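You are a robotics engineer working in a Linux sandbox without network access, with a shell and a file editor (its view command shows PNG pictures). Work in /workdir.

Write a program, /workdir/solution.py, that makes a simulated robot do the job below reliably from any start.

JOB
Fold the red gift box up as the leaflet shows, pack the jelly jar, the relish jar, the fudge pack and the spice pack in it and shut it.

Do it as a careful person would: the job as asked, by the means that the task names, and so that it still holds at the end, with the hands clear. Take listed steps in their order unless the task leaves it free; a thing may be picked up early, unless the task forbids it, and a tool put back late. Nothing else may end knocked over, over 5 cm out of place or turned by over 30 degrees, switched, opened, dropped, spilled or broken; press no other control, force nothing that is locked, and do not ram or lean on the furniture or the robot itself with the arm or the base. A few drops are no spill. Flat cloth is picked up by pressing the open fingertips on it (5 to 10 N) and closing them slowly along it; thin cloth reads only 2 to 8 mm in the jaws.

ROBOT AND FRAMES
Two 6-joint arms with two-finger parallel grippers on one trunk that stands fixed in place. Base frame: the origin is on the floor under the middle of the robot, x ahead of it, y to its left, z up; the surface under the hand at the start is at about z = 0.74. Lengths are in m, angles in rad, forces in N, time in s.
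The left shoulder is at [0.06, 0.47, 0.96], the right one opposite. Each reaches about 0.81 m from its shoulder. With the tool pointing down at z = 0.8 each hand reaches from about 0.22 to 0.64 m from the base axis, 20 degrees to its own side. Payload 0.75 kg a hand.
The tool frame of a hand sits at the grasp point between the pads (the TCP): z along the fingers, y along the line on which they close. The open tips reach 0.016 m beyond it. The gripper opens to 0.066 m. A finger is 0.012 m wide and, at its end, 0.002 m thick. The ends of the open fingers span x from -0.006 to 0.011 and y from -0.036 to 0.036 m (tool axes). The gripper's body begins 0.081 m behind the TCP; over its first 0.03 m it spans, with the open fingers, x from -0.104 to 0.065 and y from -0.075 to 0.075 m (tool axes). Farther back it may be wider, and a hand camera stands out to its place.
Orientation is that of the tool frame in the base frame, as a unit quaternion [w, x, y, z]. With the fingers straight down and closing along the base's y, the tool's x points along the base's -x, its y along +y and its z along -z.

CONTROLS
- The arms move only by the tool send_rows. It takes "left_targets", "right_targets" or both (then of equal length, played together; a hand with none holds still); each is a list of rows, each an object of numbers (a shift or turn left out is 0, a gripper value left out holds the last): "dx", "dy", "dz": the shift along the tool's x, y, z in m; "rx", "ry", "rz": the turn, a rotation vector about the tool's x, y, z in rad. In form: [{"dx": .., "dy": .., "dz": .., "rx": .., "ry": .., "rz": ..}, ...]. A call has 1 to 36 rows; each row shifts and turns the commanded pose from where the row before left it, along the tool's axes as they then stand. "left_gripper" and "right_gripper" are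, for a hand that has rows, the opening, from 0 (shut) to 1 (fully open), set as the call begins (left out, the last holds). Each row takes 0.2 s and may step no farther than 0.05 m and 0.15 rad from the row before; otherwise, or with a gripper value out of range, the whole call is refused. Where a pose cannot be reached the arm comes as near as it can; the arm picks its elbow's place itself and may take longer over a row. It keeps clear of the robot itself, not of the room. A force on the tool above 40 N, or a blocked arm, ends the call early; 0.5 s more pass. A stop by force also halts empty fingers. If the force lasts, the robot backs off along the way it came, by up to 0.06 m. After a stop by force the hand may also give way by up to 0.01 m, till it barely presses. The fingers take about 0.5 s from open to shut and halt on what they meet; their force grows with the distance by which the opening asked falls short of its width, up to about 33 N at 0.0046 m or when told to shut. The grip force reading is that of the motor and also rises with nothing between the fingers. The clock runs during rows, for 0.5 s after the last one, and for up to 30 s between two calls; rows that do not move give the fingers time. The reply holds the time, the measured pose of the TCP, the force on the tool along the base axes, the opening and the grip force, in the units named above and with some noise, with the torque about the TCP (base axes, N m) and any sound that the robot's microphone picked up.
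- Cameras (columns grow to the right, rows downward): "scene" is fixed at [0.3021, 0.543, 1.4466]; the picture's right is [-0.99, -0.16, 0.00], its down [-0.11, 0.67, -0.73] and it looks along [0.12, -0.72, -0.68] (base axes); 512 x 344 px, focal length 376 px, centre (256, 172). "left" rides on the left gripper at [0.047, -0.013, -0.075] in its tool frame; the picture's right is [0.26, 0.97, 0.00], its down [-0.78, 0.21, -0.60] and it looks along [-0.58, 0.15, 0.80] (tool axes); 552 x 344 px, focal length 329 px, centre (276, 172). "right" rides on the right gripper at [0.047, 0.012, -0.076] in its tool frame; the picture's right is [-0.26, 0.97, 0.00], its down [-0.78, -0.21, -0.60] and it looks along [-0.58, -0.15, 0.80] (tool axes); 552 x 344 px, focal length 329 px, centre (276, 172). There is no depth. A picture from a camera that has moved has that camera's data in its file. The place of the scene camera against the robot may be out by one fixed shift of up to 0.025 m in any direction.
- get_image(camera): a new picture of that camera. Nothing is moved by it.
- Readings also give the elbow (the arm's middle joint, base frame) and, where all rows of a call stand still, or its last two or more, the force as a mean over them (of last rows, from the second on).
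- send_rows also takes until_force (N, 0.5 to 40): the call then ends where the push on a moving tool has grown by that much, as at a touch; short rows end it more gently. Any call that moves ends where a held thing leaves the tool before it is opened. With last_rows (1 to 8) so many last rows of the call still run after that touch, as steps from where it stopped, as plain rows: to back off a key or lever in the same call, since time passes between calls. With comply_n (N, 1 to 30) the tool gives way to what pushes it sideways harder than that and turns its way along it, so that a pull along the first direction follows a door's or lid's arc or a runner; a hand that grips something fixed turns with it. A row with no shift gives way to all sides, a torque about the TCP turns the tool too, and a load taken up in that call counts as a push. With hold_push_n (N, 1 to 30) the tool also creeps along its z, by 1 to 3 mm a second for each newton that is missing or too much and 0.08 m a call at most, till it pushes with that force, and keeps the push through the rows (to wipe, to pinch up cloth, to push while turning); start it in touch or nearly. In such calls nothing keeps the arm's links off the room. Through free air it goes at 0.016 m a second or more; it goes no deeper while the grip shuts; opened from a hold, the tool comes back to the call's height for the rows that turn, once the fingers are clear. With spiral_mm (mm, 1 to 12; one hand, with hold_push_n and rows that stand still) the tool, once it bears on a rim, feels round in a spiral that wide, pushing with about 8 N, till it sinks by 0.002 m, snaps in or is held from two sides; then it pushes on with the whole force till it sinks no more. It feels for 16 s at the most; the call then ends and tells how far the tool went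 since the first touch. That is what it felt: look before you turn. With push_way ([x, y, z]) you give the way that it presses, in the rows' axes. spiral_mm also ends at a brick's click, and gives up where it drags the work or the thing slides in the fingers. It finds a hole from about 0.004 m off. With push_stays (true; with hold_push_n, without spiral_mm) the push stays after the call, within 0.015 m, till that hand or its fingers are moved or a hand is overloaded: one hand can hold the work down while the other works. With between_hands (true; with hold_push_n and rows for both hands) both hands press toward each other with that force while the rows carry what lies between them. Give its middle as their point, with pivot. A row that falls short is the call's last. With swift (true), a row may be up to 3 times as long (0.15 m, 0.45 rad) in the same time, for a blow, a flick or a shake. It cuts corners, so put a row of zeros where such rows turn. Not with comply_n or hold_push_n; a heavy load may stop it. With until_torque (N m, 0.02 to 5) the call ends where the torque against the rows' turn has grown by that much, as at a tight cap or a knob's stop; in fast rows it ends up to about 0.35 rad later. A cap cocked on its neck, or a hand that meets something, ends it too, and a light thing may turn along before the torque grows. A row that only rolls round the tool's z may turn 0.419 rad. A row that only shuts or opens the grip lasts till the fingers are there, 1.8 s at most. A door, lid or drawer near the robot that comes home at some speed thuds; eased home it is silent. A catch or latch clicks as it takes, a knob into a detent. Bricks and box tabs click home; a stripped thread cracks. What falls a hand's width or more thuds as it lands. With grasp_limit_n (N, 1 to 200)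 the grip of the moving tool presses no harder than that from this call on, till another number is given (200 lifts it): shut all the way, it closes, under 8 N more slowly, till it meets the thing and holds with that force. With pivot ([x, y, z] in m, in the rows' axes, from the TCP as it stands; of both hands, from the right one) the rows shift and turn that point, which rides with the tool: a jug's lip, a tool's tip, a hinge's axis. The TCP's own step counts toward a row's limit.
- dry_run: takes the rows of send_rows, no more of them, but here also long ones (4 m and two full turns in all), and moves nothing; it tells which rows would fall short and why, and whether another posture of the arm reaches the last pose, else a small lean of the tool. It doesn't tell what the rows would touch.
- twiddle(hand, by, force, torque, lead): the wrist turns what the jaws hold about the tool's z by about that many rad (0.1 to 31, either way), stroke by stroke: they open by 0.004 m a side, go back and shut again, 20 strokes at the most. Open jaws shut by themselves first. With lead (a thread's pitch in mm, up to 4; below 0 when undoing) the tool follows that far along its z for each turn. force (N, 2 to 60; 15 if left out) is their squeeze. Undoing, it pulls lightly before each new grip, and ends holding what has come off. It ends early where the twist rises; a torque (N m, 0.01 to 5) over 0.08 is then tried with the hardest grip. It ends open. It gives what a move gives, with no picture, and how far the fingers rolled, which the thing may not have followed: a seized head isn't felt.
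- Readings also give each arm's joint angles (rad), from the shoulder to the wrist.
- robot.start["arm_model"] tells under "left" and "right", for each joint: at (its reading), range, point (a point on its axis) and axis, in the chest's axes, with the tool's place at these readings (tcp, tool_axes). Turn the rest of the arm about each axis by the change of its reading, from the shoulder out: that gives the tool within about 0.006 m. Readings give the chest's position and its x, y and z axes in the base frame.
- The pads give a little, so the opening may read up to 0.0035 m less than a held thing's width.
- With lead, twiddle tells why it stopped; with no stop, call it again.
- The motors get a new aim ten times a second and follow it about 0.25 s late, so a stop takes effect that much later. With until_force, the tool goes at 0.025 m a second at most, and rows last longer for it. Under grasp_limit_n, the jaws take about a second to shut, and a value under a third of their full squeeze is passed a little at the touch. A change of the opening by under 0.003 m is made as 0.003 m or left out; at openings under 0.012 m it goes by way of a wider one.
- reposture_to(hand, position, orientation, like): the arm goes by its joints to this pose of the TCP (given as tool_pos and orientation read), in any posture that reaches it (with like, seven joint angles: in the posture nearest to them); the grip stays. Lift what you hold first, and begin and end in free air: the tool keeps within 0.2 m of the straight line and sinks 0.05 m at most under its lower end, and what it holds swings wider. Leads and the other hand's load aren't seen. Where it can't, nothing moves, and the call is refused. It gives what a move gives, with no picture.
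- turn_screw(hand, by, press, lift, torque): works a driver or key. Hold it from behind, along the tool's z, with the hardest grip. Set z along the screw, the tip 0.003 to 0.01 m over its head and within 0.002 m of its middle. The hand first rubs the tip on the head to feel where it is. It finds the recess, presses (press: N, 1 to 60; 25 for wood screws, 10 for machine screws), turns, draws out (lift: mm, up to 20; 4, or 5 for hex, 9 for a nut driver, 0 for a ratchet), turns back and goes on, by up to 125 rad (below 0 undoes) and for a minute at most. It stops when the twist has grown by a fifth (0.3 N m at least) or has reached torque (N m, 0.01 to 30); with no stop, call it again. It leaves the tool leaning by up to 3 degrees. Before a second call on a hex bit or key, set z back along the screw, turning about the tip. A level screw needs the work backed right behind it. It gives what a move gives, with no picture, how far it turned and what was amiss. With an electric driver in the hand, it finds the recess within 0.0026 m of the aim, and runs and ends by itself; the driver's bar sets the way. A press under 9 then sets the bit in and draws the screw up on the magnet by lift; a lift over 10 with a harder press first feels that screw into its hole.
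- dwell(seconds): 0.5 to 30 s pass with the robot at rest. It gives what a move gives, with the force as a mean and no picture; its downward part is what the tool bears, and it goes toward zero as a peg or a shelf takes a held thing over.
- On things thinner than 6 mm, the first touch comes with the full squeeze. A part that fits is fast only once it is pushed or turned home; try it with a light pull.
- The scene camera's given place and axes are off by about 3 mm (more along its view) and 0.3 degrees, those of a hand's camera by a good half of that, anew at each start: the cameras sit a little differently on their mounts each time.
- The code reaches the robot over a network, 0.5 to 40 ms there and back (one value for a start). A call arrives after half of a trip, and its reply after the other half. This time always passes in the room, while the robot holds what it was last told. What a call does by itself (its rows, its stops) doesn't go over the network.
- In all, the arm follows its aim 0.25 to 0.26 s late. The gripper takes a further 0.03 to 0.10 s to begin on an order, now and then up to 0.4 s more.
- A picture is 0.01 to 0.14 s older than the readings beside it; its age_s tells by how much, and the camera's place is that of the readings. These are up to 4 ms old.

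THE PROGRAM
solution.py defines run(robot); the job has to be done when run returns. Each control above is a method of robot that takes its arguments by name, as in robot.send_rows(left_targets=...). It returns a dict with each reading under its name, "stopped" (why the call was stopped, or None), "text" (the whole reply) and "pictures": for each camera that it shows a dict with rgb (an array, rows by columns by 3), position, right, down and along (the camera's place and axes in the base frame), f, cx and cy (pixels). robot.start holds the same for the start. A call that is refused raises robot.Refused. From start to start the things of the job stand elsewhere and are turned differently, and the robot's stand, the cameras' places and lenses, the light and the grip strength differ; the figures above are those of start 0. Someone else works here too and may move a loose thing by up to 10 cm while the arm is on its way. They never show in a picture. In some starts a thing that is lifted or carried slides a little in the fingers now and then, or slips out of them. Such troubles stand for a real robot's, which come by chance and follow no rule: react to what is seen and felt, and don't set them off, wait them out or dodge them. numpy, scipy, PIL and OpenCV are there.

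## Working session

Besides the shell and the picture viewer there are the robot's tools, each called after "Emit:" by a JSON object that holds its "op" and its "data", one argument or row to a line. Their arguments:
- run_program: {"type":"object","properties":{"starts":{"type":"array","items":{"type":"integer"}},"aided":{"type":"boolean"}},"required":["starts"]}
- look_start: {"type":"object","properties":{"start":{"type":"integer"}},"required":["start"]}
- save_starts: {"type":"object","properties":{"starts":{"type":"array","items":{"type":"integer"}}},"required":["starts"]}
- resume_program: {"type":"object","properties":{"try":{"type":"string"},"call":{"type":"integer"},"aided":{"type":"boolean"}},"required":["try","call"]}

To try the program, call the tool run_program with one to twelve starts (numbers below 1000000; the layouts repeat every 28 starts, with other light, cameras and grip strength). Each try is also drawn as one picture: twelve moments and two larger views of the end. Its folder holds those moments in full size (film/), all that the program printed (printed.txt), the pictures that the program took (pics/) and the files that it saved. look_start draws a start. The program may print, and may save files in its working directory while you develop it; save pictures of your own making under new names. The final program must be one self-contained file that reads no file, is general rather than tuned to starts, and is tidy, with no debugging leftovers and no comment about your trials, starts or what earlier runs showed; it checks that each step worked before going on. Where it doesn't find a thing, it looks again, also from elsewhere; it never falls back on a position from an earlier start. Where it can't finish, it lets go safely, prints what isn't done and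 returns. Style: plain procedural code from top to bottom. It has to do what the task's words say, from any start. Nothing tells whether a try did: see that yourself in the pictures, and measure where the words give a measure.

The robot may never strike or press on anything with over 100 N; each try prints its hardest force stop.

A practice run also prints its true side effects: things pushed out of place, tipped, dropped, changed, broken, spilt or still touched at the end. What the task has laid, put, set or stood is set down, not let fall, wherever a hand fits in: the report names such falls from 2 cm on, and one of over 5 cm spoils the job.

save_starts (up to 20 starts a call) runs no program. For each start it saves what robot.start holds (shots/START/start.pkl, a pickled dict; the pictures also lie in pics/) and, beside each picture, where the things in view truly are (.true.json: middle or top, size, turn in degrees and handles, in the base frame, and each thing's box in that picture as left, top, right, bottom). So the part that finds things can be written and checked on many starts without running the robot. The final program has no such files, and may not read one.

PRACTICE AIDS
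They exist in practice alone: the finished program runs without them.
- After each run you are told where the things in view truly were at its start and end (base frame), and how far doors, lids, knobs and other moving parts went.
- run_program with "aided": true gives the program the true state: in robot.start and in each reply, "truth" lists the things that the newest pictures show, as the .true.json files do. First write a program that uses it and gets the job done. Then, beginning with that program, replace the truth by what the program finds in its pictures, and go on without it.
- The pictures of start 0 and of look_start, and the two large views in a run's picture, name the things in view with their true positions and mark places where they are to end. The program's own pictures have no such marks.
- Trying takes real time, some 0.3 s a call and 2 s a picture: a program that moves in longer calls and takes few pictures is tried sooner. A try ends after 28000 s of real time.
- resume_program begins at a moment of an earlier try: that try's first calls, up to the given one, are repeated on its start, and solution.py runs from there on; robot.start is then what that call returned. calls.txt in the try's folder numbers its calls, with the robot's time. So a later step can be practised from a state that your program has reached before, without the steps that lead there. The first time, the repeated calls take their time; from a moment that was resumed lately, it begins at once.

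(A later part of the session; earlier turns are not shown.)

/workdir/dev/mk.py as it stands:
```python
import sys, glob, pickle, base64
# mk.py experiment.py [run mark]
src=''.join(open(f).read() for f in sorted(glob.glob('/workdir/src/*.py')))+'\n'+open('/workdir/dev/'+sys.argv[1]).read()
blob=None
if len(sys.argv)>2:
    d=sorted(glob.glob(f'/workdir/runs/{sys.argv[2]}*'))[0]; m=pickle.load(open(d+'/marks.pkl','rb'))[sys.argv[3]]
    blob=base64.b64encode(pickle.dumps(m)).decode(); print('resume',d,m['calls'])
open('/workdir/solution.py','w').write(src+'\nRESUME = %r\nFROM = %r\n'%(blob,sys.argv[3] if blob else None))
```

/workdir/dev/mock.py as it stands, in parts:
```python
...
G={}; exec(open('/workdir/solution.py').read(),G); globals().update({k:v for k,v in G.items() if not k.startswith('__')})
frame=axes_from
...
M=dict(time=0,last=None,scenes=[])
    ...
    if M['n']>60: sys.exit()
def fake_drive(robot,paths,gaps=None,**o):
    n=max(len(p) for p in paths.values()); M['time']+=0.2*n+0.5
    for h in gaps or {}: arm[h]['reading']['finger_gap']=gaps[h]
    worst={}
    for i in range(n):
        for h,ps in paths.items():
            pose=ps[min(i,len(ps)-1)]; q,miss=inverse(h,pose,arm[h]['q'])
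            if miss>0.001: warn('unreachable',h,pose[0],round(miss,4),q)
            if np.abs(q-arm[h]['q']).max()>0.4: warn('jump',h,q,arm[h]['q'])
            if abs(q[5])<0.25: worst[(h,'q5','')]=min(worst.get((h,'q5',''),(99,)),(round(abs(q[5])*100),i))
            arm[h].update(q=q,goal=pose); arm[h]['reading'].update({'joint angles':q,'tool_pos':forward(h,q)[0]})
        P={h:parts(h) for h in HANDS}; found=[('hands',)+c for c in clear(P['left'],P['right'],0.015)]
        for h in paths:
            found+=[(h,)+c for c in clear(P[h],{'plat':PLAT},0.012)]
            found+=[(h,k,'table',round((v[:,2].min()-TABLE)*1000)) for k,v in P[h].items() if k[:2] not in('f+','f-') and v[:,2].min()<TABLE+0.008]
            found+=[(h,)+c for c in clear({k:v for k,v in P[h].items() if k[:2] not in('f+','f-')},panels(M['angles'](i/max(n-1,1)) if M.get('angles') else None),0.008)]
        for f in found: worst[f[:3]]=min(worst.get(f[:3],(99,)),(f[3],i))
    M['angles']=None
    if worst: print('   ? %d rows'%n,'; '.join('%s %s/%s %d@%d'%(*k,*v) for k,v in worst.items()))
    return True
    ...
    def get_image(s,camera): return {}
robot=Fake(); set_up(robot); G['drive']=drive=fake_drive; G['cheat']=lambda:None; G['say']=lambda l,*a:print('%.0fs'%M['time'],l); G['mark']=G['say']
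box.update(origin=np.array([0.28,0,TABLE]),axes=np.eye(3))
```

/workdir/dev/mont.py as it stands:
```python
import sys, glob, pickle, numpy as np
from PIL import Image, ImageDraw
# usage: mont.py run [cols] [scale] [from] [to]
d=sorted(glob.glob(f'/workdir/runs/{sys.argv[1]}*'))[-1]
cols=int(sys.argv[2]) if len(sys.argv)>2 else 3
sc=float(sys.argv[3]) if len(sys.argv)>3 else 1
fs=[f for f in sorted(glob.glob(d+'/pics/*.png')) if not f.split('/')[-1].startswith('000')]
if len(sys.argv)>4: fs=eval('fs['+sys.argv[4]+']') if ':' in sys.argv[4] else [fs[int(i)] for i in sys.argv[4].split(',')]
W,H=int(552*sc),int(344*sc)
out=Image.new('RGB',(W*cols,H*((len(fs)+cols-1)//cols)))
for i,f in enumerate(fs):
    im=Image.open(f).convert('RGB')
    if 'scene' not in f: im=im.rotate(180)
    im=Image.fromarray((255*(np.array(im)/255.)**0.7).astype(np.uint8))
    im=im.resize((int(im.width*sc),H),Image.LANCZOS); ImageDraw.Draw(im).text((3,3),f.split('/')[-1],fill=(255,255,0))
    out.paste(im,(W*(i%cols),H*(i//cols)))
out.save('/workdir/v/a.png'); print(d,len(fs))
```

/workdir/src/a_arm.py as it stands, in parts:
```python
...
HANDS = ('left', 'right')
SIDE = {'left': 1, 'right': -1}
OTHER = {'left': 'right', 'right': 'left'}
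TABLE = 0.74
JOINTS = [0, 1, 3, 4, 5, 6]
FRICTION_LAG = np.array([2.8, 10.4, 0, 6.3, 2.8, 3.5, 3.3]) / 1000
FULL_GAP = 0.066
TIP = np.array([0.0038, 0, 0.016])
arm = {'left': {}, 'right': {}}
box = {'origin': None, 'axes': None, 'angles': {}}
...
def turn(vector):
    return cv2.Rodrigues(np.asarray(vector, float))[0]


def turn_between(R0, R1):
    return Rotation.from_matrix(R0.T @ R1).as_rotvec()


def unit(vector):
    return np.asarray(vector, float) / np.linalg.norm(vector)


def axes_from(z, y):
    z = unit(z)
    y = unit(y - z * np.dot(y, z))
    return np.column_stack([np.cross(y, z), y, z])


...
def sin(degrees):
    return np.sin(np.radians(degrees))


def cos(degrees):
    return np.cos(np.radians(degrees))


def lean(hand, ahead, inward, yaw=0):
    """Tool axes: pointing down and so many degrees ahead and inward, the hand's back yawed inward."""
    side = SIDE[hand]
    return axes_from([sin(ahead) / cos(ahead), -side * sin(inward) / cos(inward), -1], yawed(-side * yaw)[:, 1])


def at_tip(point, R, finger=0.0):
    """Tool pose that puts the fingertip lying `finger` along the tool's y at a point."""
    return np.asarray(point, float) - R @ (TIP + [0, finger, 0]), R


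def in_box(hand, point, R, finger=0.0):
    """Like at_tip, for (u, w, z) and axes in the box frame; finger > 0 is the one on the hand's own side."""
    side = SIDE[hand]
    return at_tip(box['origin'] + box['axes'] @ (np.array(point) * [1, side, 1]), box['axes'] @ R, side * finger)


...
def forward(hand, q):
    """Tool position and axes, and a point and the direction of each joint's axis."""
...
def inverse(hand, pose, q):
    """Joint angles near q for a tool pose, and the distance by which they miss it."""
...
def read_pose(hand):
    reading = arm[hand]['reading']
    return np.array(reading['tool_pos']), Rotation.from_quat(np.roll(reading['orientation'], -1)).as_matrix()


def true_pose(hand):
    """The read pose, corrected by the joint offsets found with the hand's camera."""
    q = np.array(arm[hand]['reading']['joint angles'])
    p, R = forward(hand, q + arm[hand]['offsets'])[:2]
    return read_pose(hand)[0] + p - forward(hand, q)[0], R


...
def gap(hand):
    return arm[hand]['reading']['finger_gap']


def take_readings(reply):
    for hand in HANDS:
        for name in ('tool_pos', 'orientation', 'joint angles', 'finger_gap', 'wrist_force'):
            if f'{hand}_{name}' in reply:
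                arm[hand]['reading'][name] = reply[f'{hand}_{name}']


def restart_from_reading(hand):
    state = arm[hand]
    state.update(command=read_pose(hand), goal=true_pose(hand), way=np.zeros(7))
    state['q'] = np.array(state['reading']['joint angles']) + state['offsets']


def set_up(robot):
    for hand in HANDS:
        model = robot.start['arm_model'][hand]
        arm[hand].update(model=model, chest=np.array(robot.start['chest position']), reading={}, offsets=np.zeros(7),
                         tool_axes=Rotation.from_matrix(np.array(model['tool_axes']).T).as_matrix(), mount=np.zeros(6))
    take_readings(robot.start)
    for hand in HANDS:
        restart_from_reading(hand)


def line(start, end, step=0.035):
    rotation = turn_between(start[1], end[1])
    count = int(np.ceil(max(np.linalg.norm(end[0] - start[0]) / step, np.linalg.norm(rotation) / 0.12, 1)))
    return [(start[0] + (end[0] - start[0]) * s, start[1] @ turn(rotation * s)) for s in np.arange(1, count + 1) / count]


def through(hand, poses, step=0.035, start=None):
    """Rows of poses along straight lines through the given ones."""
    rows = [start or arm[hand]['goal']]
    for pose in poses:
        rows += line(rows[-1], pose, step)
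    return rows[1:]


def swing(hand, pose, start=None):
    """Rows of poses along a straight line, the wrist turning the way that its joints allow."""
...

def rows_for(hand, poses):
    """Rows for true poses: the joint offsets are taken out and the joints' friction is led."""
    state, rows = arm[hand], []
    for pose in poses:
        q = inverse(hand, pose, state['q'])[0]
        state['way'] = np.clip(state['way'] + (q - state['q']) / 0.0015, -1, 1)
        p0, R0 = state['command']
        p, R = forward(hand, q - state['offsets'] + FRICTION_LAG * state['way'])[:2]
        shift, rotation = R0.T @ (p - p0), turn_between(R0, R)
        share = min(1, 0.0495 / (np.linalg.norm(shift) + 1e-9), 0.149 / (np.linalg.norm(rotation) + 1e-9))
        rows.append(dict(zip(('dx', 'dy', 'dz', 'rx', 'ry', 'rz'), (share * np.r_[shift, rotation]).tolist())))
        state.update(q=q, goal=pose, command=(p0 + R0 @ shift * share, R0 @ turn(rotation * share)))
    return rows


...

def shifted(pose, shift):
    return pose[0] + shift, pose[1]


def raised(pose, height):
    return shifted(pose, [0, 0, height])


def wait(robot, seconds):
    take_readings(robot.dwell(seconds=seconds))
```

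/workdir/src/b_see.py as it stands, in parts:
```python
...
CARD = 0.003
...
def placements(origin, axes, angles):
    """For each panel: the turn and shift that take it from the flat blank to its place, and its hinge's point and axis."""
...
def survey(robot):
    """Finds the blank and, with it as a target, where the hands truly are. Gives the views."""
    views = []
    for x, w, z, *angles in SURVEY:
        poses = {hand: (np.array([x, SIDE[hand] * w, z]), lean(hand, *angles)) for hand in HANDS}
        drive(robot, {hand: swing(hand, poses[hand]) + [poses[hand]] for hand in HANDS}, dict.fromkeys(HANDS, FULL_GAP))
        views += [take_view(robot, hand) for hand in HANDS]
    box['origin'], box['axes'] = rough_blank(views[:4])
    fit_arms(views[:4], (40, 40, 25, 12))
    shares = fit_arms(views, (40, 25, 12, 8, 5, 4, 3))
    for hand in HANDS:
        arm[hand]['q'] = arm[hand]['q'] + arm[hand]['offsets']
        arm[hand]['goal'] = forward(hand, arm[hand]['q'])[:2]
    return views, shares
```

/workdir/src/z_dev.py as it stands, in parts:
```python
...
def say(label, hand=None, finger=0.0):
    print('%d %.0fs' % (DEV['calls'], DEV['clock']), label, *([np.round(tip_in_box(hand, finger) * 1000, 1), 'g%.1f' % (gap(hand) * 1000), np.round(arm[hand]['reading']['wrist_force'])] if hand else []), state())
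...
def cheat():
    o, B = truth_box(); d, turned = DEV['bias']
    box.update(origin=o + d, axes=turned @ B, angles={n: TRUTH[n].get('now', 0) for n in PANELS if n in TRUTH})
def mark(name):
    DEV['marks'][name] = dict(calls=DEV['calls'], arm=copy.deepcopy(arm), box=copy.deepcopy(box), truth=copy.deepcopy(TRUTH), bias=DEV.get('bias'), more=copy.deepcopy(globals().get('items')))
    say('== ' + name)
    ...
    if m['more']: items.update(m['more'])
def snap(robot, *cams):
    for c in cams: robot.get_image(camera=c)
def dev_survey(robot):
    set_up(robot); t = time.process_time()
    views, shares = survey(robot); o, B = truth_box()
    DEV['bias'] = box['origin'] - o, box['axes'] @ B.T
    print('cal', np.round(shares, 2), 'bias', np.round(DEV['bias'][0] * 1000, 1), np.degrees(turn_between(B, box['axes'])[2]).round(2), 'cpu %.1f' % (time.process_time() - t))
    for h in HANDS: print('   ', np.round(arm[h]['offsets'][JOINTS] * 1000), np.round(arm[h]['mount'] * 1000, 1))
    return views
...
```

View /workdir/v/a.png

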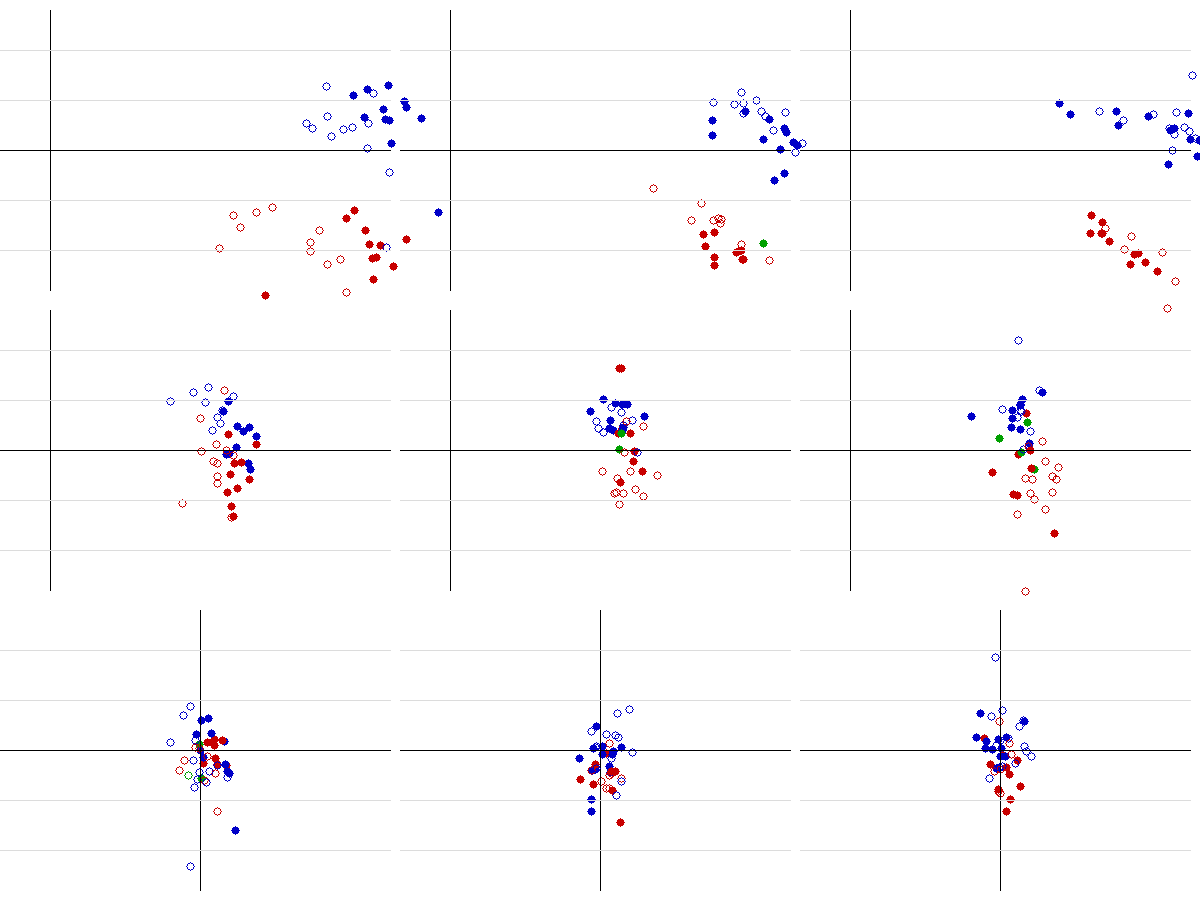

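```bash
cd /workdir; python3 - <<'E'
s=open('src/a_arm.py').read()
s=s.replace("FRICTION_LAG = np.array([2.8, 10.4, 0, 6.3, 2.8, 3.5, 3.3]) / 1000","FRICTION_LAG = np.array([2.8, 12, 0, 6, 2.8, 3, 3.3]) / 1000\nSTIFFNESS = np.array([70, 315, 300, 60, 115, 30])")
a=s.index("def restart_from_reading"); b=s.index("def set_up")
s=s[:a]+'''def anchor(hand):
    """Takes the hand's next rows from where it is read to be; for a hand that touches nothing."""
    state = arm[hand]
    q = inverse(hand, read_pose(hand), state['reading']['joint angles'])[0]
    state.update(q=q + state['offsets'], aim=q + state['offsets'], push=np.zeros(3),
                 command=forward(hand, q + FRICTION_LAG * state['way'])[:2])


def restart_from_reading(hand):
    arm[hand].update(way=np.zeros(7), goal=true_pose(hand))
    anchor(hand)


'''+s[b:]
a=s.index("def rows_for"); b=s.index("def shifted")
s=s[:a]+'''def rows_for(hand, poses, pushes):
    """Rows for true poses: the joint offsets are taken out, and the joints' friction and give under the push are led."""
    state, rows = arm[hand], []
    for pose, push in zip(poses, pushes):
        q = inverse(hand, pose, state['q'])[0]
        points, axes = forward(hand, q)[2:]
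        aim = q.copy()
        aim[JOINTS] += np.cross(axes, pose[0] + pose[1] @ TIP - points) @ push / STIFFNESS
        state['way'] = np.clip(state['way'] + (aim - state['aim']) / 0.0015, -1, 1)
        p0, R0 = state['command']
        p, R = forward(hand, aim - state['offsets'] + FRICTION_LAG * state['way'])[:2]
        shift, rotation = R0.T @ (p - p0), turn_between(R0, R)
        share = min(1, 0.0495 / (np.linalg.norm(shift) + 1e-9), 0.149 / (np.linalg.norm(rotation) + 1e-9))
        rows.append(dict(zip(('dx', 'dy', 'dz', 'rx', 'ry', 'rz'), (share * np.r_[shift, rotation]).tolist())))
        state.update(q=q, aim=aim, goal=pose, push=push, command=(p0 + R0 @ shift * share, R0 @ turn(rotation * share)))
    return rows


def drive(robot, paths, gaps=None, pushes=None, **options):
    """Plays rows of poses for one hand or both, with the given finger gaps. True unless it was stopped.
    A hand's push is the force that it is to exert: one for each row, or one that it takes up over the first three."""
    count = max(len(poses) for poses in paths.values())
    forces = {}
    for hand in paths:
        push, held = np.array((pushes or {}).get(hand, (0, 0, 0)), float), arm[hand]['push']
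        forces[hand] = list(push) if push.ndim == 2 else [held + (push - held) * share for share in np.linspace(0, 1, min(count, 3) + 1)[1:]]
    for first in range(0, count, 36):
        call, part = dict(options), slice(first, min(count, first + 36))
        for hand, poses in paths.items():
            call[hand + '_targets'] = rows_for(hand, (poses + poses[-1:] * count)[part], (forces[hand] + forces[hand][-1:] * count)[part])
            if gaps and hand in gaps and first == 0:
                call[hand + '_gripper'] = float(np.clip(gaps[hand] / FULL_GAP, 0, 1))
        reply = robot.send_rows(**call)
        take_readings(reply)
        if reply['stopped'] or 'reach' in reply['text']:
            for hand in paths:
                restart_from_reading(hand)
            if reply['stopped']:
                return False
    return True


def move(robot, hand, poses, opening=None, step=0.035, push=(0, 0, 0), **options):
    return drive(robot, {hand: through(hand, poses, step)}, None if opening is None else {hand: opening}, {hand: push}, **options)


'''+s[b:]
open('src/a_arm.py','w').write(s)
s=open('src/b_see.py').read()
s=s.replace("""        arm[hand]['q'] = arm[hand]['q'] + arm[hand]['offsets']
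        arm[hand]['goal'] = forward(hand, arm[hand]['q'])[:2]
""","""        anchor(hand)
        arm[hand]['goal'] = true_pose(hand)
""")
open('src/b_see.py','w').write(s)
s=open('dev/mock.py').read()
s=s.replace("def fake_drive(robot,paths,gaps=None,**o):","def fake_drive(robot,paths,gaps=None,pushes=None,**o):")
s=s.replace("'tool_pos':forward(h,q)[0]})","'tool_pos':forward(h,q)[0],'wrist_force':[0,0,20]})")
s=s.replace("G['cheat']=lambda:None;","G['cheat']=lambda:None; G['anchor']=lambda h:None; G['moving']=lambda f:M.update(angles=f);")
open('dev/mock.py','w').write(s)
s=open('src/z_dev.py').read()
s=s.replace("def snap(","def moving(f): pass\ndef snap(")
open('src/z_dev.py','w').write(s)
E
cat > src/d_fold.py <<'E'

# ---------------------------------------------------------------- basic moves

FLAT_PLACE, WORK_PLACE = np.array([0.28, 0.0, TABLE]), np.array([0.40, 0.0, TABLE])
DOWN = np.array([0, 0, -1.0])


def travel(robot, poses, gaps=None, height=0.10):
    """Takes one hand or both up, across and down to their poses, touching nothing."""
    paths = {}
    for hand, pose in poses.items():
        goal = arm[hand]['goal']
        up, above = (raised(end, max(0, TABLE + height - end[0][2])) for end in (goal, pose))
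        paths[hand] = line(goal, up) + swing(hand, above, up) + line(above, pose, 0.025) + [pose]
    done = drive(robot, paths, gaps)
    for hand in poses:
        anchor(hand)
    return done


def press(robot, poses, gaps=None, height=0.10, force=16):
    """Sets the fingertips of one hand or both on the card and presses down."""
    travel(robot, {hand: raised(pose, 0.01) for hand, pose in poses.items()}, gaps, height)
    paths = {hand: line(raised(pose, 0.01), pose, 0.005) + [pose] * 3 for hand, pose in poses.items()}
    drive(robot, paths, None, {hand: [DOWN * force * share for share in (0, 0, 0.4, 0.8, 1)] for hand in poses})
    for _ in range(3):
        lacks = {hand: force + 5 - arm[hand]['reading']['wrist_force'][2] for hand in poses}
        paths = {hand: [arm[hand]['goal']] * 3 for hand in poses if abs(lacks[hand]) > 6}
        for hand in poses: say('    press', hand)
        if not paths:
            break
        drive(robot, paths, None, {hand: arm[hand]['push'] + DOWN * 0.7 * lacks[hand] for hand in paths})


def from_shoulder(hand, point):
    """Tool axes that lean away from the hand's shoulder, the more the farther off the point is."""
    away = (point - forward(hand, arm[hand]['q'])[2][1]) * [1, 1, 0]
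    tilt = np.interp(np.linalg.norm(away), [0.42, 0.7], [5, 33])
    return turn(np.cross(unit(away), [0, 0, np.radians(tilt)])) @ axes_from(DOWN, np.cross([0, 0, 1], away))


def rest_pose(hand):
    return np.array([0.30, SIDE[hand] * 0.27, 0.92]), lean(hand, 5, 5, 45)


def on_card(hand, u, w):
    """The pose with the shut fingertips on the card at a point of the box frame."""
    point = box['origin'] + box['axes'] @ [u, SIDE[hand] * w, CARD]
    return at_tip(point, from_shoulder(hand, point))


def on_side_flap(hand, w=0.185):
    """The pose with both open fingertips on the hand's flat side flap."""
    return in_box(hand, (0.0, w, CARD), lean(hand, 0, 22, 90))


def drag(robot, place, rigid):
    """Slides the box square to a place under the pressed fingertips of both hands."""
    start = box['origin'], box['axes']
    count = int(np.ceil(max(np.linalg.norm(place - start[0]) / 0.012, np.linalg.norm(turn_between(start[1], np.eye(3))) / 0.05, 3)))
    paths, pushes = {}, {}
    for hand in HANDS:
        p, R = arm[hand]['goal']
        tip, paths[hand] = p + R @ TIP, []
        for share in np.arange(1, count + 1) / count:
            spin = turn(share * turn_between(start[1], np.eye(3)))
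            point = start[0] + (place - start[0]) * share + spin @ (tip - start[0])
            paths[hand].append(at_tip(point, spin @ R if rigid else from_shoulder(hand, point)))
        pushes[hand] = arm[hand]['push'] + 5 * (point - tip) / max(np.linalg.norm(point - tip), 0.02)
    drive(robot, paths, None, pushes)
    for hand in HANDS: say('    dragged', hand)
    drive(robot, {hand: rows[-1:] * 2 + line(rows[-1], raised(rows[-1], 0.02), 0.01) for hand, rows in paths.items()})
    box.update(origin=place, axes=np.eye(3))


def arc(hinge, way, radius, angle):
    """A point of a flap that lay flat from its hinge in a direction (u, w), now folded up by an angle."""
    return np.array([*(np.array(hinge) + np.array(way) * radius * cos(angle)), CARD / 2 + radius * sin(angle)])


def box_way(hand, vector):
    return box['axes'] @ (np.array(vector) * [1, SIDE[hand], 1])


def prise(robot, hand, hinge, way, length, R, finger, angle, force=12):
    """Lifts a flat flap by pressing a fingertip against its edge, and lets it spring back."""
    def tip(radius, a):
        return in_box(hand, arc(hinge, way, radius, a) - [0, 0, CARD / 2], R, finger)

    def inward(a):
        return box_way(hand, arc(hinge, way, 0, a) - arc(hinge, way, 1, a))
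    travel(robot, {hand: raised(tip(length + 0.007, 0), 0.01)}, {hand: FULL_GAP}, 0.07)
    say('  hover', hand, finger)
    move(robot, hand, [tip(length + 0.007, 0)] * 2, step=0.004, push=DOWN * 2)
    say('  down', hand, finger)
    move(robot, hand, [tip(length, 0)] * 3, step=0.003, push=DOWN + force * inward(0))
    say('  butt', hand, finger)
    angles = np.linspace(0, angle, 11)[1:]
    drive(robot, {hand: [tip(length, a) for a in angles]}, None, {hand: [np.interp(a, [15, 55], [force, 3]) * inward(a) for a in angles]})
    say('  up', hand, finger)
    snap(robot, hand)
    say('  up', hand, finger)
    move(robot, hand, [tip(length + 0.014, angle)], step=0.005)
    snap(robot, hand)
    say('  off', hand, finger)
    anchor(hand)


# ---------------------------------------------------------------- folding

def wing_grip(hand, back, lid, wing, droop=0):
    """The pose that holds the hand's lid wing with the creases at these angles."""
    side = SIDE[hand]
    R, shift = placements(box['origin'], box['axes'], {'back': back, 'lid': lid, hand + ' wing': wing})[hand + ' wing'][:2]
    return at_tip(R @ [0.2, side * 0.112, CARD / 2] + shift, R @ axes_from([-sin(droop), -side * cos(droop), 0], [0, 0, -side]))


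def raise_back(robot, hand, over, lid, seconds):
    """Folds the back wall up, using a wing of the lid as a handle."""
    other = OTHER[hand]
    travel(robot, {hand: rest_pose(hand)})
    press(robot, {other: on_card(other, 0.17, 0.07)}, {other: 0}, force=20)
    cheat()
    prise(robot, hand, (0.205, 0.087), (0, 1), 0.055, lean(hand, 8, 10), 0.033, 68)
    grip = wing_grip(hand, 0, 0, 38)
    before = shifted(grip, -0.045 * grip[1][:, 2])
    move(robot, hand, [raised(before, 0.02), before], 0.03)
    anchor(hand)
    press(robot, {other: on_side_flap(other)}, {other: FULL_GAP})
    cheat()
    grip = wing_grip(hand, 0, 0, 38)
    move(robot, hand, [grip], step=0.012)
    say('  at wing', hand)
    move(robot, hand, [grip, grip], 0)
    say('  pinched', hand)
    if gap(hand) < 0.0003: snap(robot, hand); say('')
    stages = np.array([(0, 0, 38, 0), (25, -20, 36, 0), (50, -35, 28, 0), (90, -48, 12, 10), (130, lid + 5, 0, 25), (over, lid, -15, 25)])
    for a, b in zip(stages, stages[1:]):
        moving(lambda s: dict(zip(('back', 'lid', hand + ' wing'), a + (b - a) * s)))
        move(robot, hand, [wing_grip(hand, *(a + (b - a) * s)) for s in np.linspace(0, 1, 8)[1:]])
        say('  fold %s' % b, hand)
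    snap(robot, 'scene', other)
    wait(robot, seconds)
    a, b = stages[-1], np.array([88, -25, 0, 15])
    moving(lambda s: dict(zip(('back', 'lid', hand + ' wing'), a + (b - a) * s)))
    move(robot, hand, [wing_grip(hand, *(a + (b - a) * s)) for s in np.linspace(0, 1, 12)[1:]])
    say('  return', hand)
    box['angles'] = {'back': 88, 'lid': -25}
    grip = arm[hand]['goal']
    move(robot, hand, [grip, grip, shifted(grip, -0.06 * grip[1][:, 2])], FULL_GAP)
    say('  let go', hand)


def raise_front(robot, hand, over, seconds):
    other = OTHER[hand]
    press(robot, {other: in_box(other, (-0.01, 0.015, CARD), lean(other, 3, 30, 175))}, {other: 0}, height=0.13, force=20)
    cheat()
    hinge, way = (-0.064, 0.045), (-1, 0)
    prise(robot, hand, hinge, way, 0.065, lean(hand, 8, 15, 90), -0.033, 56)
    box['angles']['front'] = 24
    press(robot, {other: on_side_flap(other)}, {other: FULL_GAP}, height=0.13)
    cheat()
    R = lean(hand, 8, 15, 90)
    poses = [in_box(hand, arc(hinge, way, r, a), R, -0.033) for r, a in ((0.077, 40), (0.074, 10), (0.053, 10))]
    for a in np.arange(over, 14, -7)[::-1]:
        s = np.clip((a - 50) / 90, 0, 1)
        poses.append(in_box(hand, arc((-0.064, 0.045 - 0.045 * s), way, 0.053, a), lean(hand, 8 + 22 * s, 15 - 12 * s, 90), -0.033))
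    moving(lambda s: dict(box['angles'], front=28 + 130 * max(0, s * 1.2 - .2)))
    move(robot, hand, poses)
    say('  over', hand, -0.033)
    snap(robot, 'scene', other)
    wait(robot, seconds)
    box['angles']['front'] = 88
    move(robot, hand, poses[:-15:-2] + [raised(poses[-13], 0.05)])
    say('  let go', hand)
E
cat > dev/e10.py <<'E'
def experiment(robot):
    dev_survey(robot); snap(robot, 'scene'); mark('survey')
    fold(robot)
def fold(robot):
    over, secs = {0: (155, 15), 1: (165, 15)}[int(box['origin'][0] < 0.298)]
    press(robot, {h: on_card(h, 0.11, 0.095) for h in HANDS}, dict.fromkeys(HANDS, 0), force=12); cheat(); drag(robot, FLAT_PLACE, False); cheat(); mark('dragged')
    raise_back(robot, 'left', over, -60, secs); snap(robot, 'scene'); mark('back')
    cheat(); press(robot, {'left': on_side_flap('left')}, force=12); cheat(); drag(robot, WORK_PLACE, True); cheat(); mark('work')
    raise_front(robot, 'right', over, secs); snap(robot, 'scene'); mark('front')
E
python3 dev/mk.py e10.py; cat > /tmp/t.py <<'E'
exec(open('/workdir/dev/mock.py').read())
G['fold'](robot)
E
python3 /tmp/t.py | grep -v press
```

```text
6s     dragged
6s     dragged
7s dragged
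16s   hover
18s   down
19s   butt
22s   up
22s   up
23s   off
31s   at wing
32s   pinched
32s 
34s   fold [ 25 -20  36   0]
36s   fold [ 50 -35  28   0]
38s   fold [ 90 -48  12  10]
40s   fold [130 -55   0  25]
42s   fold [165 -60 -15  25]
59s   return
61s   let go
61s back
   ? 10 rows left block/left wing 0@6; right block/right wing 0@6
68s     dragged
68s     dragged
   ? 5 rows left block/left wing 0@0; right block/right wing 0@0
70s work
79s   hover
80s   down
82s   butt
84s   up
84s   up
85s   off
   ? 23 rows hands block/block 8@2
98s   over
115s   let go
115s front
```

Emit:
{"op": "run_program", "data": {
  "starts": [26,3],
  "aided": true
}}

```text
start 26: the program ran to its end; ended at 137 s after 73 calls; force stops 0; side effects: gift box left roll is still touched; picture: runs/017_start26/film.png
truly, at the start (base frame, m): red gift box middle [0.29, 0.01, 0.741], turned -94.0 degrees; jelly jar middle [0.463, 0.303, 0.76], turned 85.0 degrees; red gift box inside top [0.294, 0.01, 0.743], turned -94.0 degrees; relish jar middle [0.591, -0.229, 0.76], turned 155.0 degrees; fudge pack middle [0.525, 0.207, 0.75], turned 11.0 degrees; spice pack middle [0.387, -0.268, 0.75], turned -146.0 degrees; red gift box right back ear middle [0.376, -0.12, 0.741], turned to 0.0 degrees (shut 90.0, open 0.0); red gift box right wall top middle [0.277, -0.156, 0.741], turned to 0.0 degrees (shut 90.0, open 0.0); red gift box right inner wall middle [0.275, -0.191, 0.741], turned to 0.0 degrees (shut 90.0, open 0.0); red gift box right outer wall middle [0.28, -0.12, 0.741], turned to 0.0 degrees (shut 90.0, open 0.0); red gift box right lid wing middle [0.474, -0.115, 0.741], turned to 0.0 degrees (shut 90.0, open 0.0); red gift box left outer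 wall middle [0.3, 0.141, 0.741], turned to 0.0 degrees (shut 90.0, open 0.0); red gift box left wall top middle [0.303, 0.177, 0.741], turned to 0.0 degrees (shut 90.0, open 0.0); red gift box left inner wall middle [0.305, 0.212, 0.741], turned to 0.0 degrees (shut 90.0, open 0.0); red gift box left back ear middle [0.394, 0.127, 0.741], turned to 0.0 degrees (shut 90.0, open 0.0); red gift box back wall middle [0.386, 0.003, 0.741], turned to -0.0 degrees (shut 90.0, open 0.0)
truly, at the end (base frame, m): red gift box middle [0.368, 0.021, 0.742], turned -81.0 degrees; jelly jar middle [0.463, 0.303, 0.76], turned 85.0 degrees; red gift box inside top [0.372, 0.021, 0.743], turned -81.0 degrees; relish jar middle [0.591, -0.229, 0.76], turned 155.0 degrees; fudge pack middle [0.532, 0.198, 0.75], turned 11.0 degrees; spice pack middle [0.387, -0.268, 0.75], turned -146.0 degrees; red gift box left wall top middle [0.342, 0.185, 0.741], turned to 0.1 degrees (shut 90.0, open 0.0); red gift box left outer wall middle [0.348, 0.15, 0.741], turned to -0.1 degrees (shut 90.0, open 0.0); red gift box left inner wall middle [0.337, 0.22, 0.742], turned to 0.1 degrees (shut 90.0, open 0.0); red gift box left back ear middle [0.44, 0.157, 0.755], turned to 0.0 degrees (shut 90.0, open 0.0); red gift box left front ear middle [0.255, 0.128, 0.742], turned to 0.3 degrees (shut 90.0, open 0.0); red gift box front wall middle [0.273, 0.006, 0.742], turned to 0.3 degrees (shut 90.0, open 0.0); red gift box right front ear middle [0.293, -0.116, 0.742], turned to 0.5 degrees (shut 90.0, open 0.0); red gift box left lid wing middle [0.497, 0.153, 0.827], turned to -3.5 degrees (shut 90.0, open 0.0); red gift box right outer wall middle [0.388, -0.109, 0.742], turned to 0.0 degrees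 (shut 90.0, open 0.0); red gift box back wall middle [0.461, 0.035, 0.755], turned to 24.7 degrees (shut 90.0, open 0.0)
truly, parts that move: red gift box right back ear turns from 90 (shut) to 0 (open) degrees: 0 at the start, -0.7 to 0.9 on the way, 0.7 at the end; red gift box right wall top turns from 90 (shut) to 0 (open) degrees: 0 at the start, -0.8 to 2.6 on the way, -0.1 at the end; red gift box right inner wall turns from 90 (shut) to 0 (open) degrees: 0 at the start, 0 to 2.9 on the way, -0 at the end; red gift box right outer wall turns from 90 (shut) to 0 (open) degrees: 0 at the start, -0.4 to 4 on the way, 0 at the end; red gift box right lid wing turns from 90 (shut) to 0 (open) degrees: 0 at the start, 0 to 0.9 on the way, 0.9 at the end; red gift box left outer wall turns from 90 (shut) to 0 (open) degrees: 0 at the start, -0.1 to 0.1 on the way, -0.1 at the end; red gift box left wall top turns from 90 (shut) to 0 (open) degrees: 0 at the start, 0 to 0.1 on the way, 0.1 at the end; red gift box left inner wall turns from 90 (shut) to 0 (open) degrees: 0 at the start, 0 to 0.1 on the way, 0.1 at the end
3 144.1] g65.9 [10. -4. -8.] back=38? lid=40 lw=-4 | 255 1 742 y5 t0
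49 80s == back back=29 lid=40 lw=-4 | 255 1 742 y5 t0
   ! call 50 ["left hand out of reach, approached as far as the arm can: row 13 (row 13: the arm would meet the robot's body; short by 0.019 m and 0.0 rad)"]
   ! call 51 ["left hand out of reach, approached as far as the arm can: row 1 (row 1: the arm would meet the robot's body; short by 0.05 m and 0.035 rad)"]
51 84s     press [ -0.8 185.   55.2] g65.9 [ 1. -0.  4.] back=29? lid=40? lw=-4 | 256 1 742 y5 t0
   ! call 52 ["left hand out of reach, approached as far as the arm can: row 1 (row 1: the arm would meet the robot's body; short by 0.009 m and 0.017 rad)"]
52 85s     press [ -0.6 184.9  55.3] g65.9 [ 0. -2.  5.] back=29? lid=40? lw=-4 | 256 1 742 y5 t0
   ! call 53 ["left hand out of reach, approached as far as the arm can: row 1 (row 1: the arm would meet the robot's body; short by 0.009 m and 0.017 rad)"]
53 85s     press [ -0.6 185.1  55.2] g65.9 [ 1. -1.  5.] back=29? lid=40? lw=-4 | 256 1 742 y5 t0
   ! call 54 ["left hand out of reach, approached as far as the arm can: row 1 (row 1: the arm would meet the robot's body; short by 0.01 m and 0.017 rad)"]
55 89s     dragged [165.  176.3  50.5] g65.9 [-9.  5.  2.] back=29? lid=40? lw=-4 | 369 1 742 y6 t0
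55 89s     dragged [125.3 192.1   5.9] g64.6 [-15.  -4.  22.] back=29? lid=40? lw=-4 | 369 1 742 y6 t0
56 91s == work back=29? lid=40? lw=-4 | 371 -3 741 y7 t0
58 97s     press [-9.9 15.9  1.9] g0.0 [-2.  2. 22.] back=25 lid=40? lw=-4? | 371 -3 741 y7 t0
59 99s   hover [-136.6   45.9    9.6] g65.7 [0. 1. 5.] back=25 lid=44 lw=-4? | 371 -3 741 y7 t0
60 101s   down [-136.3   46.9    0.4] g66.1 [-6. -9. 11.] back=25 lid=44 lw=-4? | 371 -3 741 y7 t0
61 102s   butt [-119.5   47.5    1. ] g66.1 [-14.  -8.   7.] back=25 lid=44 lw=-4? | 377 -1 741 y9 t0
62 105s   up [-97.1  49.4  49.8] g65.7 [ 0. -0. -8.] back=25 lid=44 lw=-4? | 377 -1 741 y10 t0
63 105s   up [-97.1  49.4  49.8] g65.7 [ 0. -0. -8.] back=25 lid=44 lw=-4? | 377 -1 741 y10 t0
65 106s   off [-106.9   45.5   64.4] g65.7 [ 7. 10. -6.] back=25 lid=44 lw=-4? | 377 -1 741 y10 t0
67 113s     press [  0.5 184.    4.3] g66.1 [-1.  2. 23.] back=25? lid=44? lw=-4 | 368 21 742 y9 t0
68 119s   over [-13.5   0.2  15.8] g65.7 [ -6. -12.   4.] back=25 lid=44 lw=-4 | 368 21 742 y9 t0
72 137s   let go [-42.   32.5 110.2] g65.7 [ 0.  2. -7.] back=25 lid=44? lw=-4 | 368 21 742 y9 t0
73 137s == front back=25 lid=44? lw=-4 | 368 21 742 y9 t0

start 3: the program ran to its end; ended at 128 s after 79 calls; force stops 1, the hardest at 40 N; side effects: none; picture: runs/017_start3/film.png
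truly, at the start (base frame, m): red gift box middle [0.305, -0.045, 0.741], turned -96.0 degrees; jelly jar middle [0.422, 0.243, 0.76], turned 3.0 degrees; red gift box inside top [0.309, -0.046, 0.743], turned -96.0 degrees; relish jar middle [0.455, -0.271, 0.76], turned 12.0 degrees; fudge pack middle [0.574, 0.194, 0.75], turned 5.0 degrees; spice pack middle [0.546, -0.253, 0.75], turned -39.0 degrees; red gift box right outer wall middle [0.291, -0.176, 0.741], turned to 0.0 degrees (shut 90.0, open 0.0); red gift box right back ear middle [0.386, -0.179, 0.741], turned to 0.0 degrees (shut 90.0, open 0.0); red gift box right wall top middle [0.287, -0.211, 0.741], turned to 0.0 degrees (shut 90.0, open 0.0); red gift box back wall middle [0.401, -0.056, 0.741], turned to -0.0 degrees (shut 90.0, open 0.0); red gift box right inner wall middle [0.283, -0.246, 0.741], turned to 0.0 degrees (shut 90.0, open 0.0); red gift box left wall top middle [0.323, 0.121, 0.741], turned to 0.0 degrees (shut 90.0, open 0.0); red gift box left inner wall middle [0.327, 0.156, 0.741], turned to 0.0 degrees (shut 90.0, open 0.0); red gift box left outer wall middle [0.319, 0.085, 0.741], turned to 0.0 degrees (shut 90.0, open 0.0); red gift box right front ear middle [0.197, -0.158, 0.741], turned to -0.0 degrees (shut 90.0, open 0.0); red gift box front wall middle [0.209, -0.035, 0.741], turned to 0.0 degrees (shut 90.0, open 0.0)
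truly, at the end (base frame, m): red gift box middle [0.279, 0.006, 0.741], turned -83.0 degrees; jelly jar middle [0.422, 0.243, 0.76], turned 3.0 degrees; red gift box inside top [0.283, 0.006, 0.743], turned -83.0 degrees; relish jar middle [0.455, -0.271, 0.76], turned 12.0 degrees; fudge pack middle [0.574, 0.194, 0.75], turned 5.0 degrees; spice pack middle [0.546, -0.253, 0.75], turned -39.0 degrees; red gift box left inner wall middle [0.255, 0.207, 0.742], turned to 0.1 degrees (shut 90.0, open 0.0); red gift box left wall top middle [0.259, 0.172, 0.742], turned to 0.1 degrees (shut 90.0, open 0.0); red gift box left outer wall middle [0.264, 0.136, 0.742], turned to 0.0 degrees (shut 90.0, open 0.0); red gift box front wall middle [0.183, -0.005, 0.742], turned to 0.0 degrees (shut 90.0, open 0.0); red gift box left back ear middle [0.355, 0.14, 0.756], turned to 0.1 degrees (shut 90.0, open 0.0); red gift box left front ear middle [0.17, 0.118, 0.742], turned to 0.0 degrees (shut 90.0, open 0.0); red gift box right outer wall middle [0.294, -0.124, 0.742], turned to 0.7 degrees (shut 90.0, open 0.0); red gift box back wall middle [0.371, 0.017, 0.757], turned to 28.2 degrees (shut 90.0, open 0.0); red gift box right front ear middle [0.199, -0.128, 0.742], turned to 1.0 degrees (shut 90.0, open 0.0); red gift box right back ear middle [0.384, -0.106, 0.756], turned to 0.1 degrees (shut 90.0, open 0.0)
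truly, parts that move: red gift box right outer wall turns from 90 (shut) to 0 (open) degrees: 0 at the start, -0.2 to 3.3 on the way, 0.7 at the end; red gift box right back ear turns from 90 (shut) to 0 (open) degrees: 0 at the start, -1.1 to 0.3 on the way, 0.1 at the end; red gift box right wall top turns from 90 (shut) to 0 (open) degrees: 0 at the start, -0.7 to 2.7 on the way, -0.2 at the end; red gift box back wall turns from 90 (shut) to 0 (open) degrees: -0 at the start, -0.1 to 45.2 on the way, 28.2 at the end; red gift box right inner wall turns from 90 (shut) to 0 (open) degrees: 0 at the start, 0 to 3.3 on the way, 0.2 at the end; red gift box left wall top turns from 90 (shut) to 0 (open) degrees: 0 at the start, 0 to 0.1 on the way, 0.1 at the end; red gift box left inner wall turns from 90 (shut) to 0 (open) degrees: 0 at the start, 0 to 0.1 on the way, 0.1 at the end; red gift box left outer wall turns from 90 (shut) to 0 (open) degrees: 0 at the start, 0 to 0.1 on the way, 0 at the end
109.9  49.6] g65.9 [-5. -8.  2.] back=28 lid=26? | 279 4 742 y7 t0
   ! call 64 ["right hand out of reach, approached as far as the arm can: row 13 (row 13: the arm would meet the robot's body; short by 0.003 m and 0.0 rad)"]
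64 101s   butt [-82.1  91.4  29.4] g65.9 [-2. -7.  3.] back=28 lid=26? | 279 4 742 y7 t0
   ! call 65 ["right hand out of reach, approached as far as the arm can: row 1 (row 1: the arm would meet the robot's body; short by 0.048 m and 0.052 rad)"]
65 102s   up [-82.1  91.3  29.5] g65.9 [-3. -7.  4.] back=28 lid=26? | 279 4 742 y7 t0
66 102s   up [-82.1  91.3  29.5] g65.9 [-3. -7.  4.] back=28 lid=26? | 279 4 742 y7 t0
   ! call 67 ["right hand out of reach, approached as far as the arm can: row 2 (row 2: the arm would meet the robot's body; short by 0.004 m and 0.0 rad)"]
68 102s   off [-84.   85.2  31.9] g65.9 [-1. -3. -4.] back=28 lid=26? | 279 4 742 y7 t0
   ! call 69 ["left hand out of reach, approached as far as the arm can: row 21 (row 21: the arm would meet the robot's body; short by 0.005 m and 0.0 rad)"]
   ! call 70 ["left hand out of reach, approached as far as the arm can: row 1 (row 1: the arm would meet the robot's body; short by 0.013 m and 0.017 rad)"]
70 108s     press [ -0.1 183.6  14.9] g66.1 [0. 0. 4.] back=28? lid=26? | 279 6 741 y7 t0
   ! call 71 ["left hand out of reach, approached as far as the arm can: row 1 (row 1: the arm would meet the robot's body; short by 0.01 m and 0.035 rad)"]
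71 109s     press [ -0.1 183.7  14.8] g66.1 [0. 0. 4.] back=28? lid=26? | 279 6 741 y7 t0
   ! call 72 ["left hand out of reach, approached as far as the arm can: row 1 (row 1: the arm would meet the robot's body; short by 0.01 m and 0.035 rad)"]
72 109s     press [ -0.1 183.8  14.7] g66.1 [-0.  1.  4.] back=28? lid=26? | 279 6 741 y7 t0
   ! call 73 ["left hand out of reach, approached as far as the arm can: row 1 (row 1: the arm would meet the robot's body; short by 0.01 m and 0.035 rad)"]
   ! call 74 ["right hand out of reach, approached as far as the arm can: row 1 (row 1: the arm would meet the robot's body; short by 0.037 m and 0.035 rad)"]
74 111s   over [-83.5  85.5  33.8] g65.9 [ 0. -0. -4.] back=28? lid=26? | 279 6 741 y7 t0
   ! call 78 ["right hand out of reach, approached as far as the arm can: row 3 (row 3: the arm would meet the robot's body; short by 0.008 m and 0.035 rad)"]
78 128s   let go [-9.7 28.  40.2] g65.9 [-2. -9.  3.] back=28 lid=26? | 279 6 741 y7 t0
79 128s == front back=28 lid=26? | 279 6 741 y7 t0
```

```bash
cd /workdir; for s in 26 3; do sed -n '4,33p' runs/017_start$s/printed.txt | cut -c1-130; done; python3 dev/mont.py 017_start26 3 0.8 "12:21"
```

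```text
19 15s == survey  | 290 10 741 y-4 t0
21 21s     press [109.2  96.6   3. ] g0.0 [ 2. -3. 16.]  | 290 10 742 y-4 t0
21 21s     press [110.6  95.4   4.3] g0.0 [-1. -2. 16.]  | 290 10 742 y-4 t0
22 22s     dragged [94.7 92.   3.2] g0.0 [ 9. -5.  4.]  | 281 1 741 y-1 t0
22 22s     dragged [106.7 100.3   4.4] g0.0 [8. 8. 3.]  | 281 1 741 y-1 t0
23 24s == dragged  | 280 1 742 y-1 t0
26 30s     press [169.2  70.4   5. ] g0.0 [ 2.  1. 25.]  | 280 1 742 y-1 t0
27 33s   hover [202.2 151.    5.4] g66.1 [-6.  4.  5.]  | 280 1 742 y-1 t0
28 35s   down [206.3 148.7   0.3] g66.1 [ 4. -3.  9.]  | 280 1 742 y-1 t0
29 36s   butt [206.1 139.9   0.4] g66.1 [-13.  22.   5.]  | 281 1 742 y-2 t0
30 39s   up [207.4 112.2  49.4] g66.1 [-12.  14.   4.] lw=61 | 281 2 742 y-2 t0
31 39s   up [207.4 112.2  49.4] g66.1 [-12.  14.   4.] lw=61 | 281 2 742 y-2 t0
33 40s   off [205.8 112.8  59.7] g66.1 [ 14. -13.  -6.] lw=27 | 281 2 742 y-2 t0
36 47s     press [ -0.6 185.5   4.7] g65.2 [-1. -2. 20.] lw=27 | 283 -3 742 y-3 t0
37 49s   at wing [205.  107.8  24.3] g30.1 [-12.   7.  14.] lw=28 | 283 -3 742 y-3 t0
38 50s   pinched [205.3 107.6  24. ] g2.0 [-11.   7.  13.] lw=36 | 283 -3 746 y-3 t2
39 52s   fold [ 25 -20  36   0] [197.1 111.1  47.3] g2.0 [ 16.  -6. -10.] back=3 lw=29 ro=2 rt=2 ri=2 | 279 -3 757 y-1 t6
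40 54s   fold [ 50 -35  28   0] [178.4 117.   77.4] g2.0 [ 14.  -6. -11.] back=13 lid=4 lw=21 ro=2 rt=3 ri=3 | 270 -1 760 y1 t7
41 56s   fold [ 90 -48  12  10] [128.6 121.8 121.2] g2.0 [13. -4. -9.] back=39 lid=6 lw=5 rfe=4 ro=4 | 258 1 755 y4 t6
42 58s   fold [130 -55   0  25] [ 65.6 126.1 133.4] g2.0 [10.  5.  3.] back=39? lid=8 lw=-3 | 258 2 741 y4 t0
43 60s   fold [165 -60 -15  25] [ 25.6 119.1 110.2] g6.7 [13.  1. 14.] back=39? lid=85 lw=-22 | 258 2 742 y4 t0
47 78s   return [106.3 120.9 128.6] g2.0 [-6.  8.  6.] back=38 lid=28 lw=-8 rfe=3 ro=4 | 255 1 753 y5 t5
48 80s   let go [105.1 170.3 144.1] g65.9 [10. -4. -8.] back=38? lid=40 lw=-4 | 255 1 742 y5 t0
49 80s == back back=29 lid=40 lw=-4 | 255 1 742 y5 t0
   ! call 50 ["left hand out of reach, approached as far as the arm can: row 13 (row 13: the arm would meet the robot's body; shor
   ! call 51 ["left hand out of reach, approached as far as the arm can: row 1 (row 1: the arm would meet the robot's body; short 
51 84s     press [ -0.8 185.   55.2] g65.9 [ 1. -0.  4.] back=29? lid=40? lw=-4 | 256 1 742 y5 t0
   ! call 52 ["left hand out of reach, approached as far as the arm can: row 1 (row 1: the arm would meet the robot's body; short 
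52 85s     press [ -0.6 184.9  55.3] g65.9 [ 0. -2.  5.] back=29? lid=40? lw=-4 | 256 1 742 y5 t0
   ! call 53 ["left hand out of reach, approached as far as the arm can: row 1 (row 1: the arm would meet the robot's body; short 
19 14s == survey  | 305 -45 741 y-6 t0
21 21s     press [108.2  95.2   3.3] g0.0 [ 3. -1. 14.]  | 305 -45 742 y-6 t0
21 21s     press [109.7  96.5   3. ] g0.0 [ 2.  2. 17.]  | 305 -45 742 y-6 t0
22 22s     dragged [ 65.7 153.8   3. ] g0.0 [ 4. -5.  6.]  | 285 -3 742 y1 t0
22 22s     dragged [95.7 42.   3. ] g0.0 [ -2. -10.  14.]  | 285 -3 742 y1 t0
23 24s == dragged  | 285 -2 742 y1 t0
26 30s     press [166.4  67.4   3.4] g0.0 [ 4.  2. 25.]  | 285 -2 742 y1 t0
27 33s   hover [201.1 150.5   4.6] g65.5 [-4.  2.  4.]  | 285 -2 742 y1 t0
28 34s   down [205.4 148.    0. ] g65.5 [-1.  1.  9.]  | 285 -2 742 y1 t0
29 36s   butt [204.9 142.1   0.2] g66.1 [-12.  23.   7.]  | 285 -1 742 y0 t0
30 38s   up [208.2 113.8  48.8] g66.1 [-14.  16.   5.] lw=60 | 286 1 742 y0 t0
31 38s   up [208.2 113.8  48.8] g66.1 [-14.  16.   5.] lw=60 | 286 1 742 y0 t0
33 40s   off [206.4 113.9  59.2] g65.5 [ 13. -12.  -6.] lw=27 | 286 1 742 y0 t0
36 47s     press [ -0.2 185.5   3.6] g65.3 [-6. -6. 24.] lw=26 | 288 -4 742 y-1 t0
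37 48s   at wing [197.1 106.3  12.9] g29.5 [-12.   6.   6.] lw=26 | 288 -4 742 y-1 t0
38 50s   pinched [197.2 105.1  13.3] g2.0 [-6.  3.  4.] lw=37 | 288 -4 742 y-1 t0
39 51s   fold [ 25 -20  36   0] [191.4 106.9  45.9] g1.8 [ 14.  -8. -10.] back=3 lw=30 rt=2 ri=2 | 285 -4 756 y0 t6
40 53s   fold [ 50 -35  28   0] [173.3 113.1  74.2] g2.0 [ 15.  -7. -12.] back=13 lid=3 lw=21 rfe=2 rt=3 ri=3 | 277 -3 761 y2 t7
41 55s   fold [ 90 -48  12  10] [124.7 119.2 117.4] g2.0 [13. -5. -9.] back=39 lid=5 lw=4 rfe=3 ro=3 rt=2 ri=2 | 263 -1 757 y6 t7
42 57s   fold [130 -55   0  25] [ 61.  124.2 126.9] g2.0 [10.  5. -1.] back=39? lid=5 lw=-3 | 263 0 742 y6 t0
43 59s   fold [155 -60 -15  25] [ 46.9 121.7 120.8] g2.9 [10.  6. 20.] back=39? lid=46 lw=-12 | 263 0 741 y6 t0
47 78s   return [102.  118.3 127.1] g2.0 [-7.  8.  5.] back=45 lid=19 lw=-8 rfe=2 ro=2 rt=2 | 262 0 754 y6 t5
48 79s   let go [104.  168.6 141.3] g66.1 [ 9. -4. -8.] back=45? lid=26 | 262 0 742 y6 t0
49 79s == back back=45? lid=26 | 262 0 742 y6 t0
   ! call 50 ["left hand out of reach, approached as far as the arm can: row 15 (row 15: the arm would meet the robot's body; shor
   ! call 51 ["left hand out of reach, approached as far as the arm can: row 1 (row 1: the arm would meet the robot's body; short 
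51 84s     press [ -1.1 187.   21.1] g66.1 [-1.  2.  4.] back=45? lid=26? | 262 0 742 y6 t0
   ! call 52 ["left hand out of reach, approached as far as the arm can: row 1 (row 1: the arm would meet the robot's body; short 
52 84s     press [ -0.7 187.2  21. ] g66.1 [-1.  2.  2.] back=45? lid=26? | 262 0 742 y6 t0
   ! call 53 ["left hand out of reach, approached as far as the arm can: row 1 (row 1: the arm would meet the robot's body; short 
/workdir/runs/017_start26 9
```

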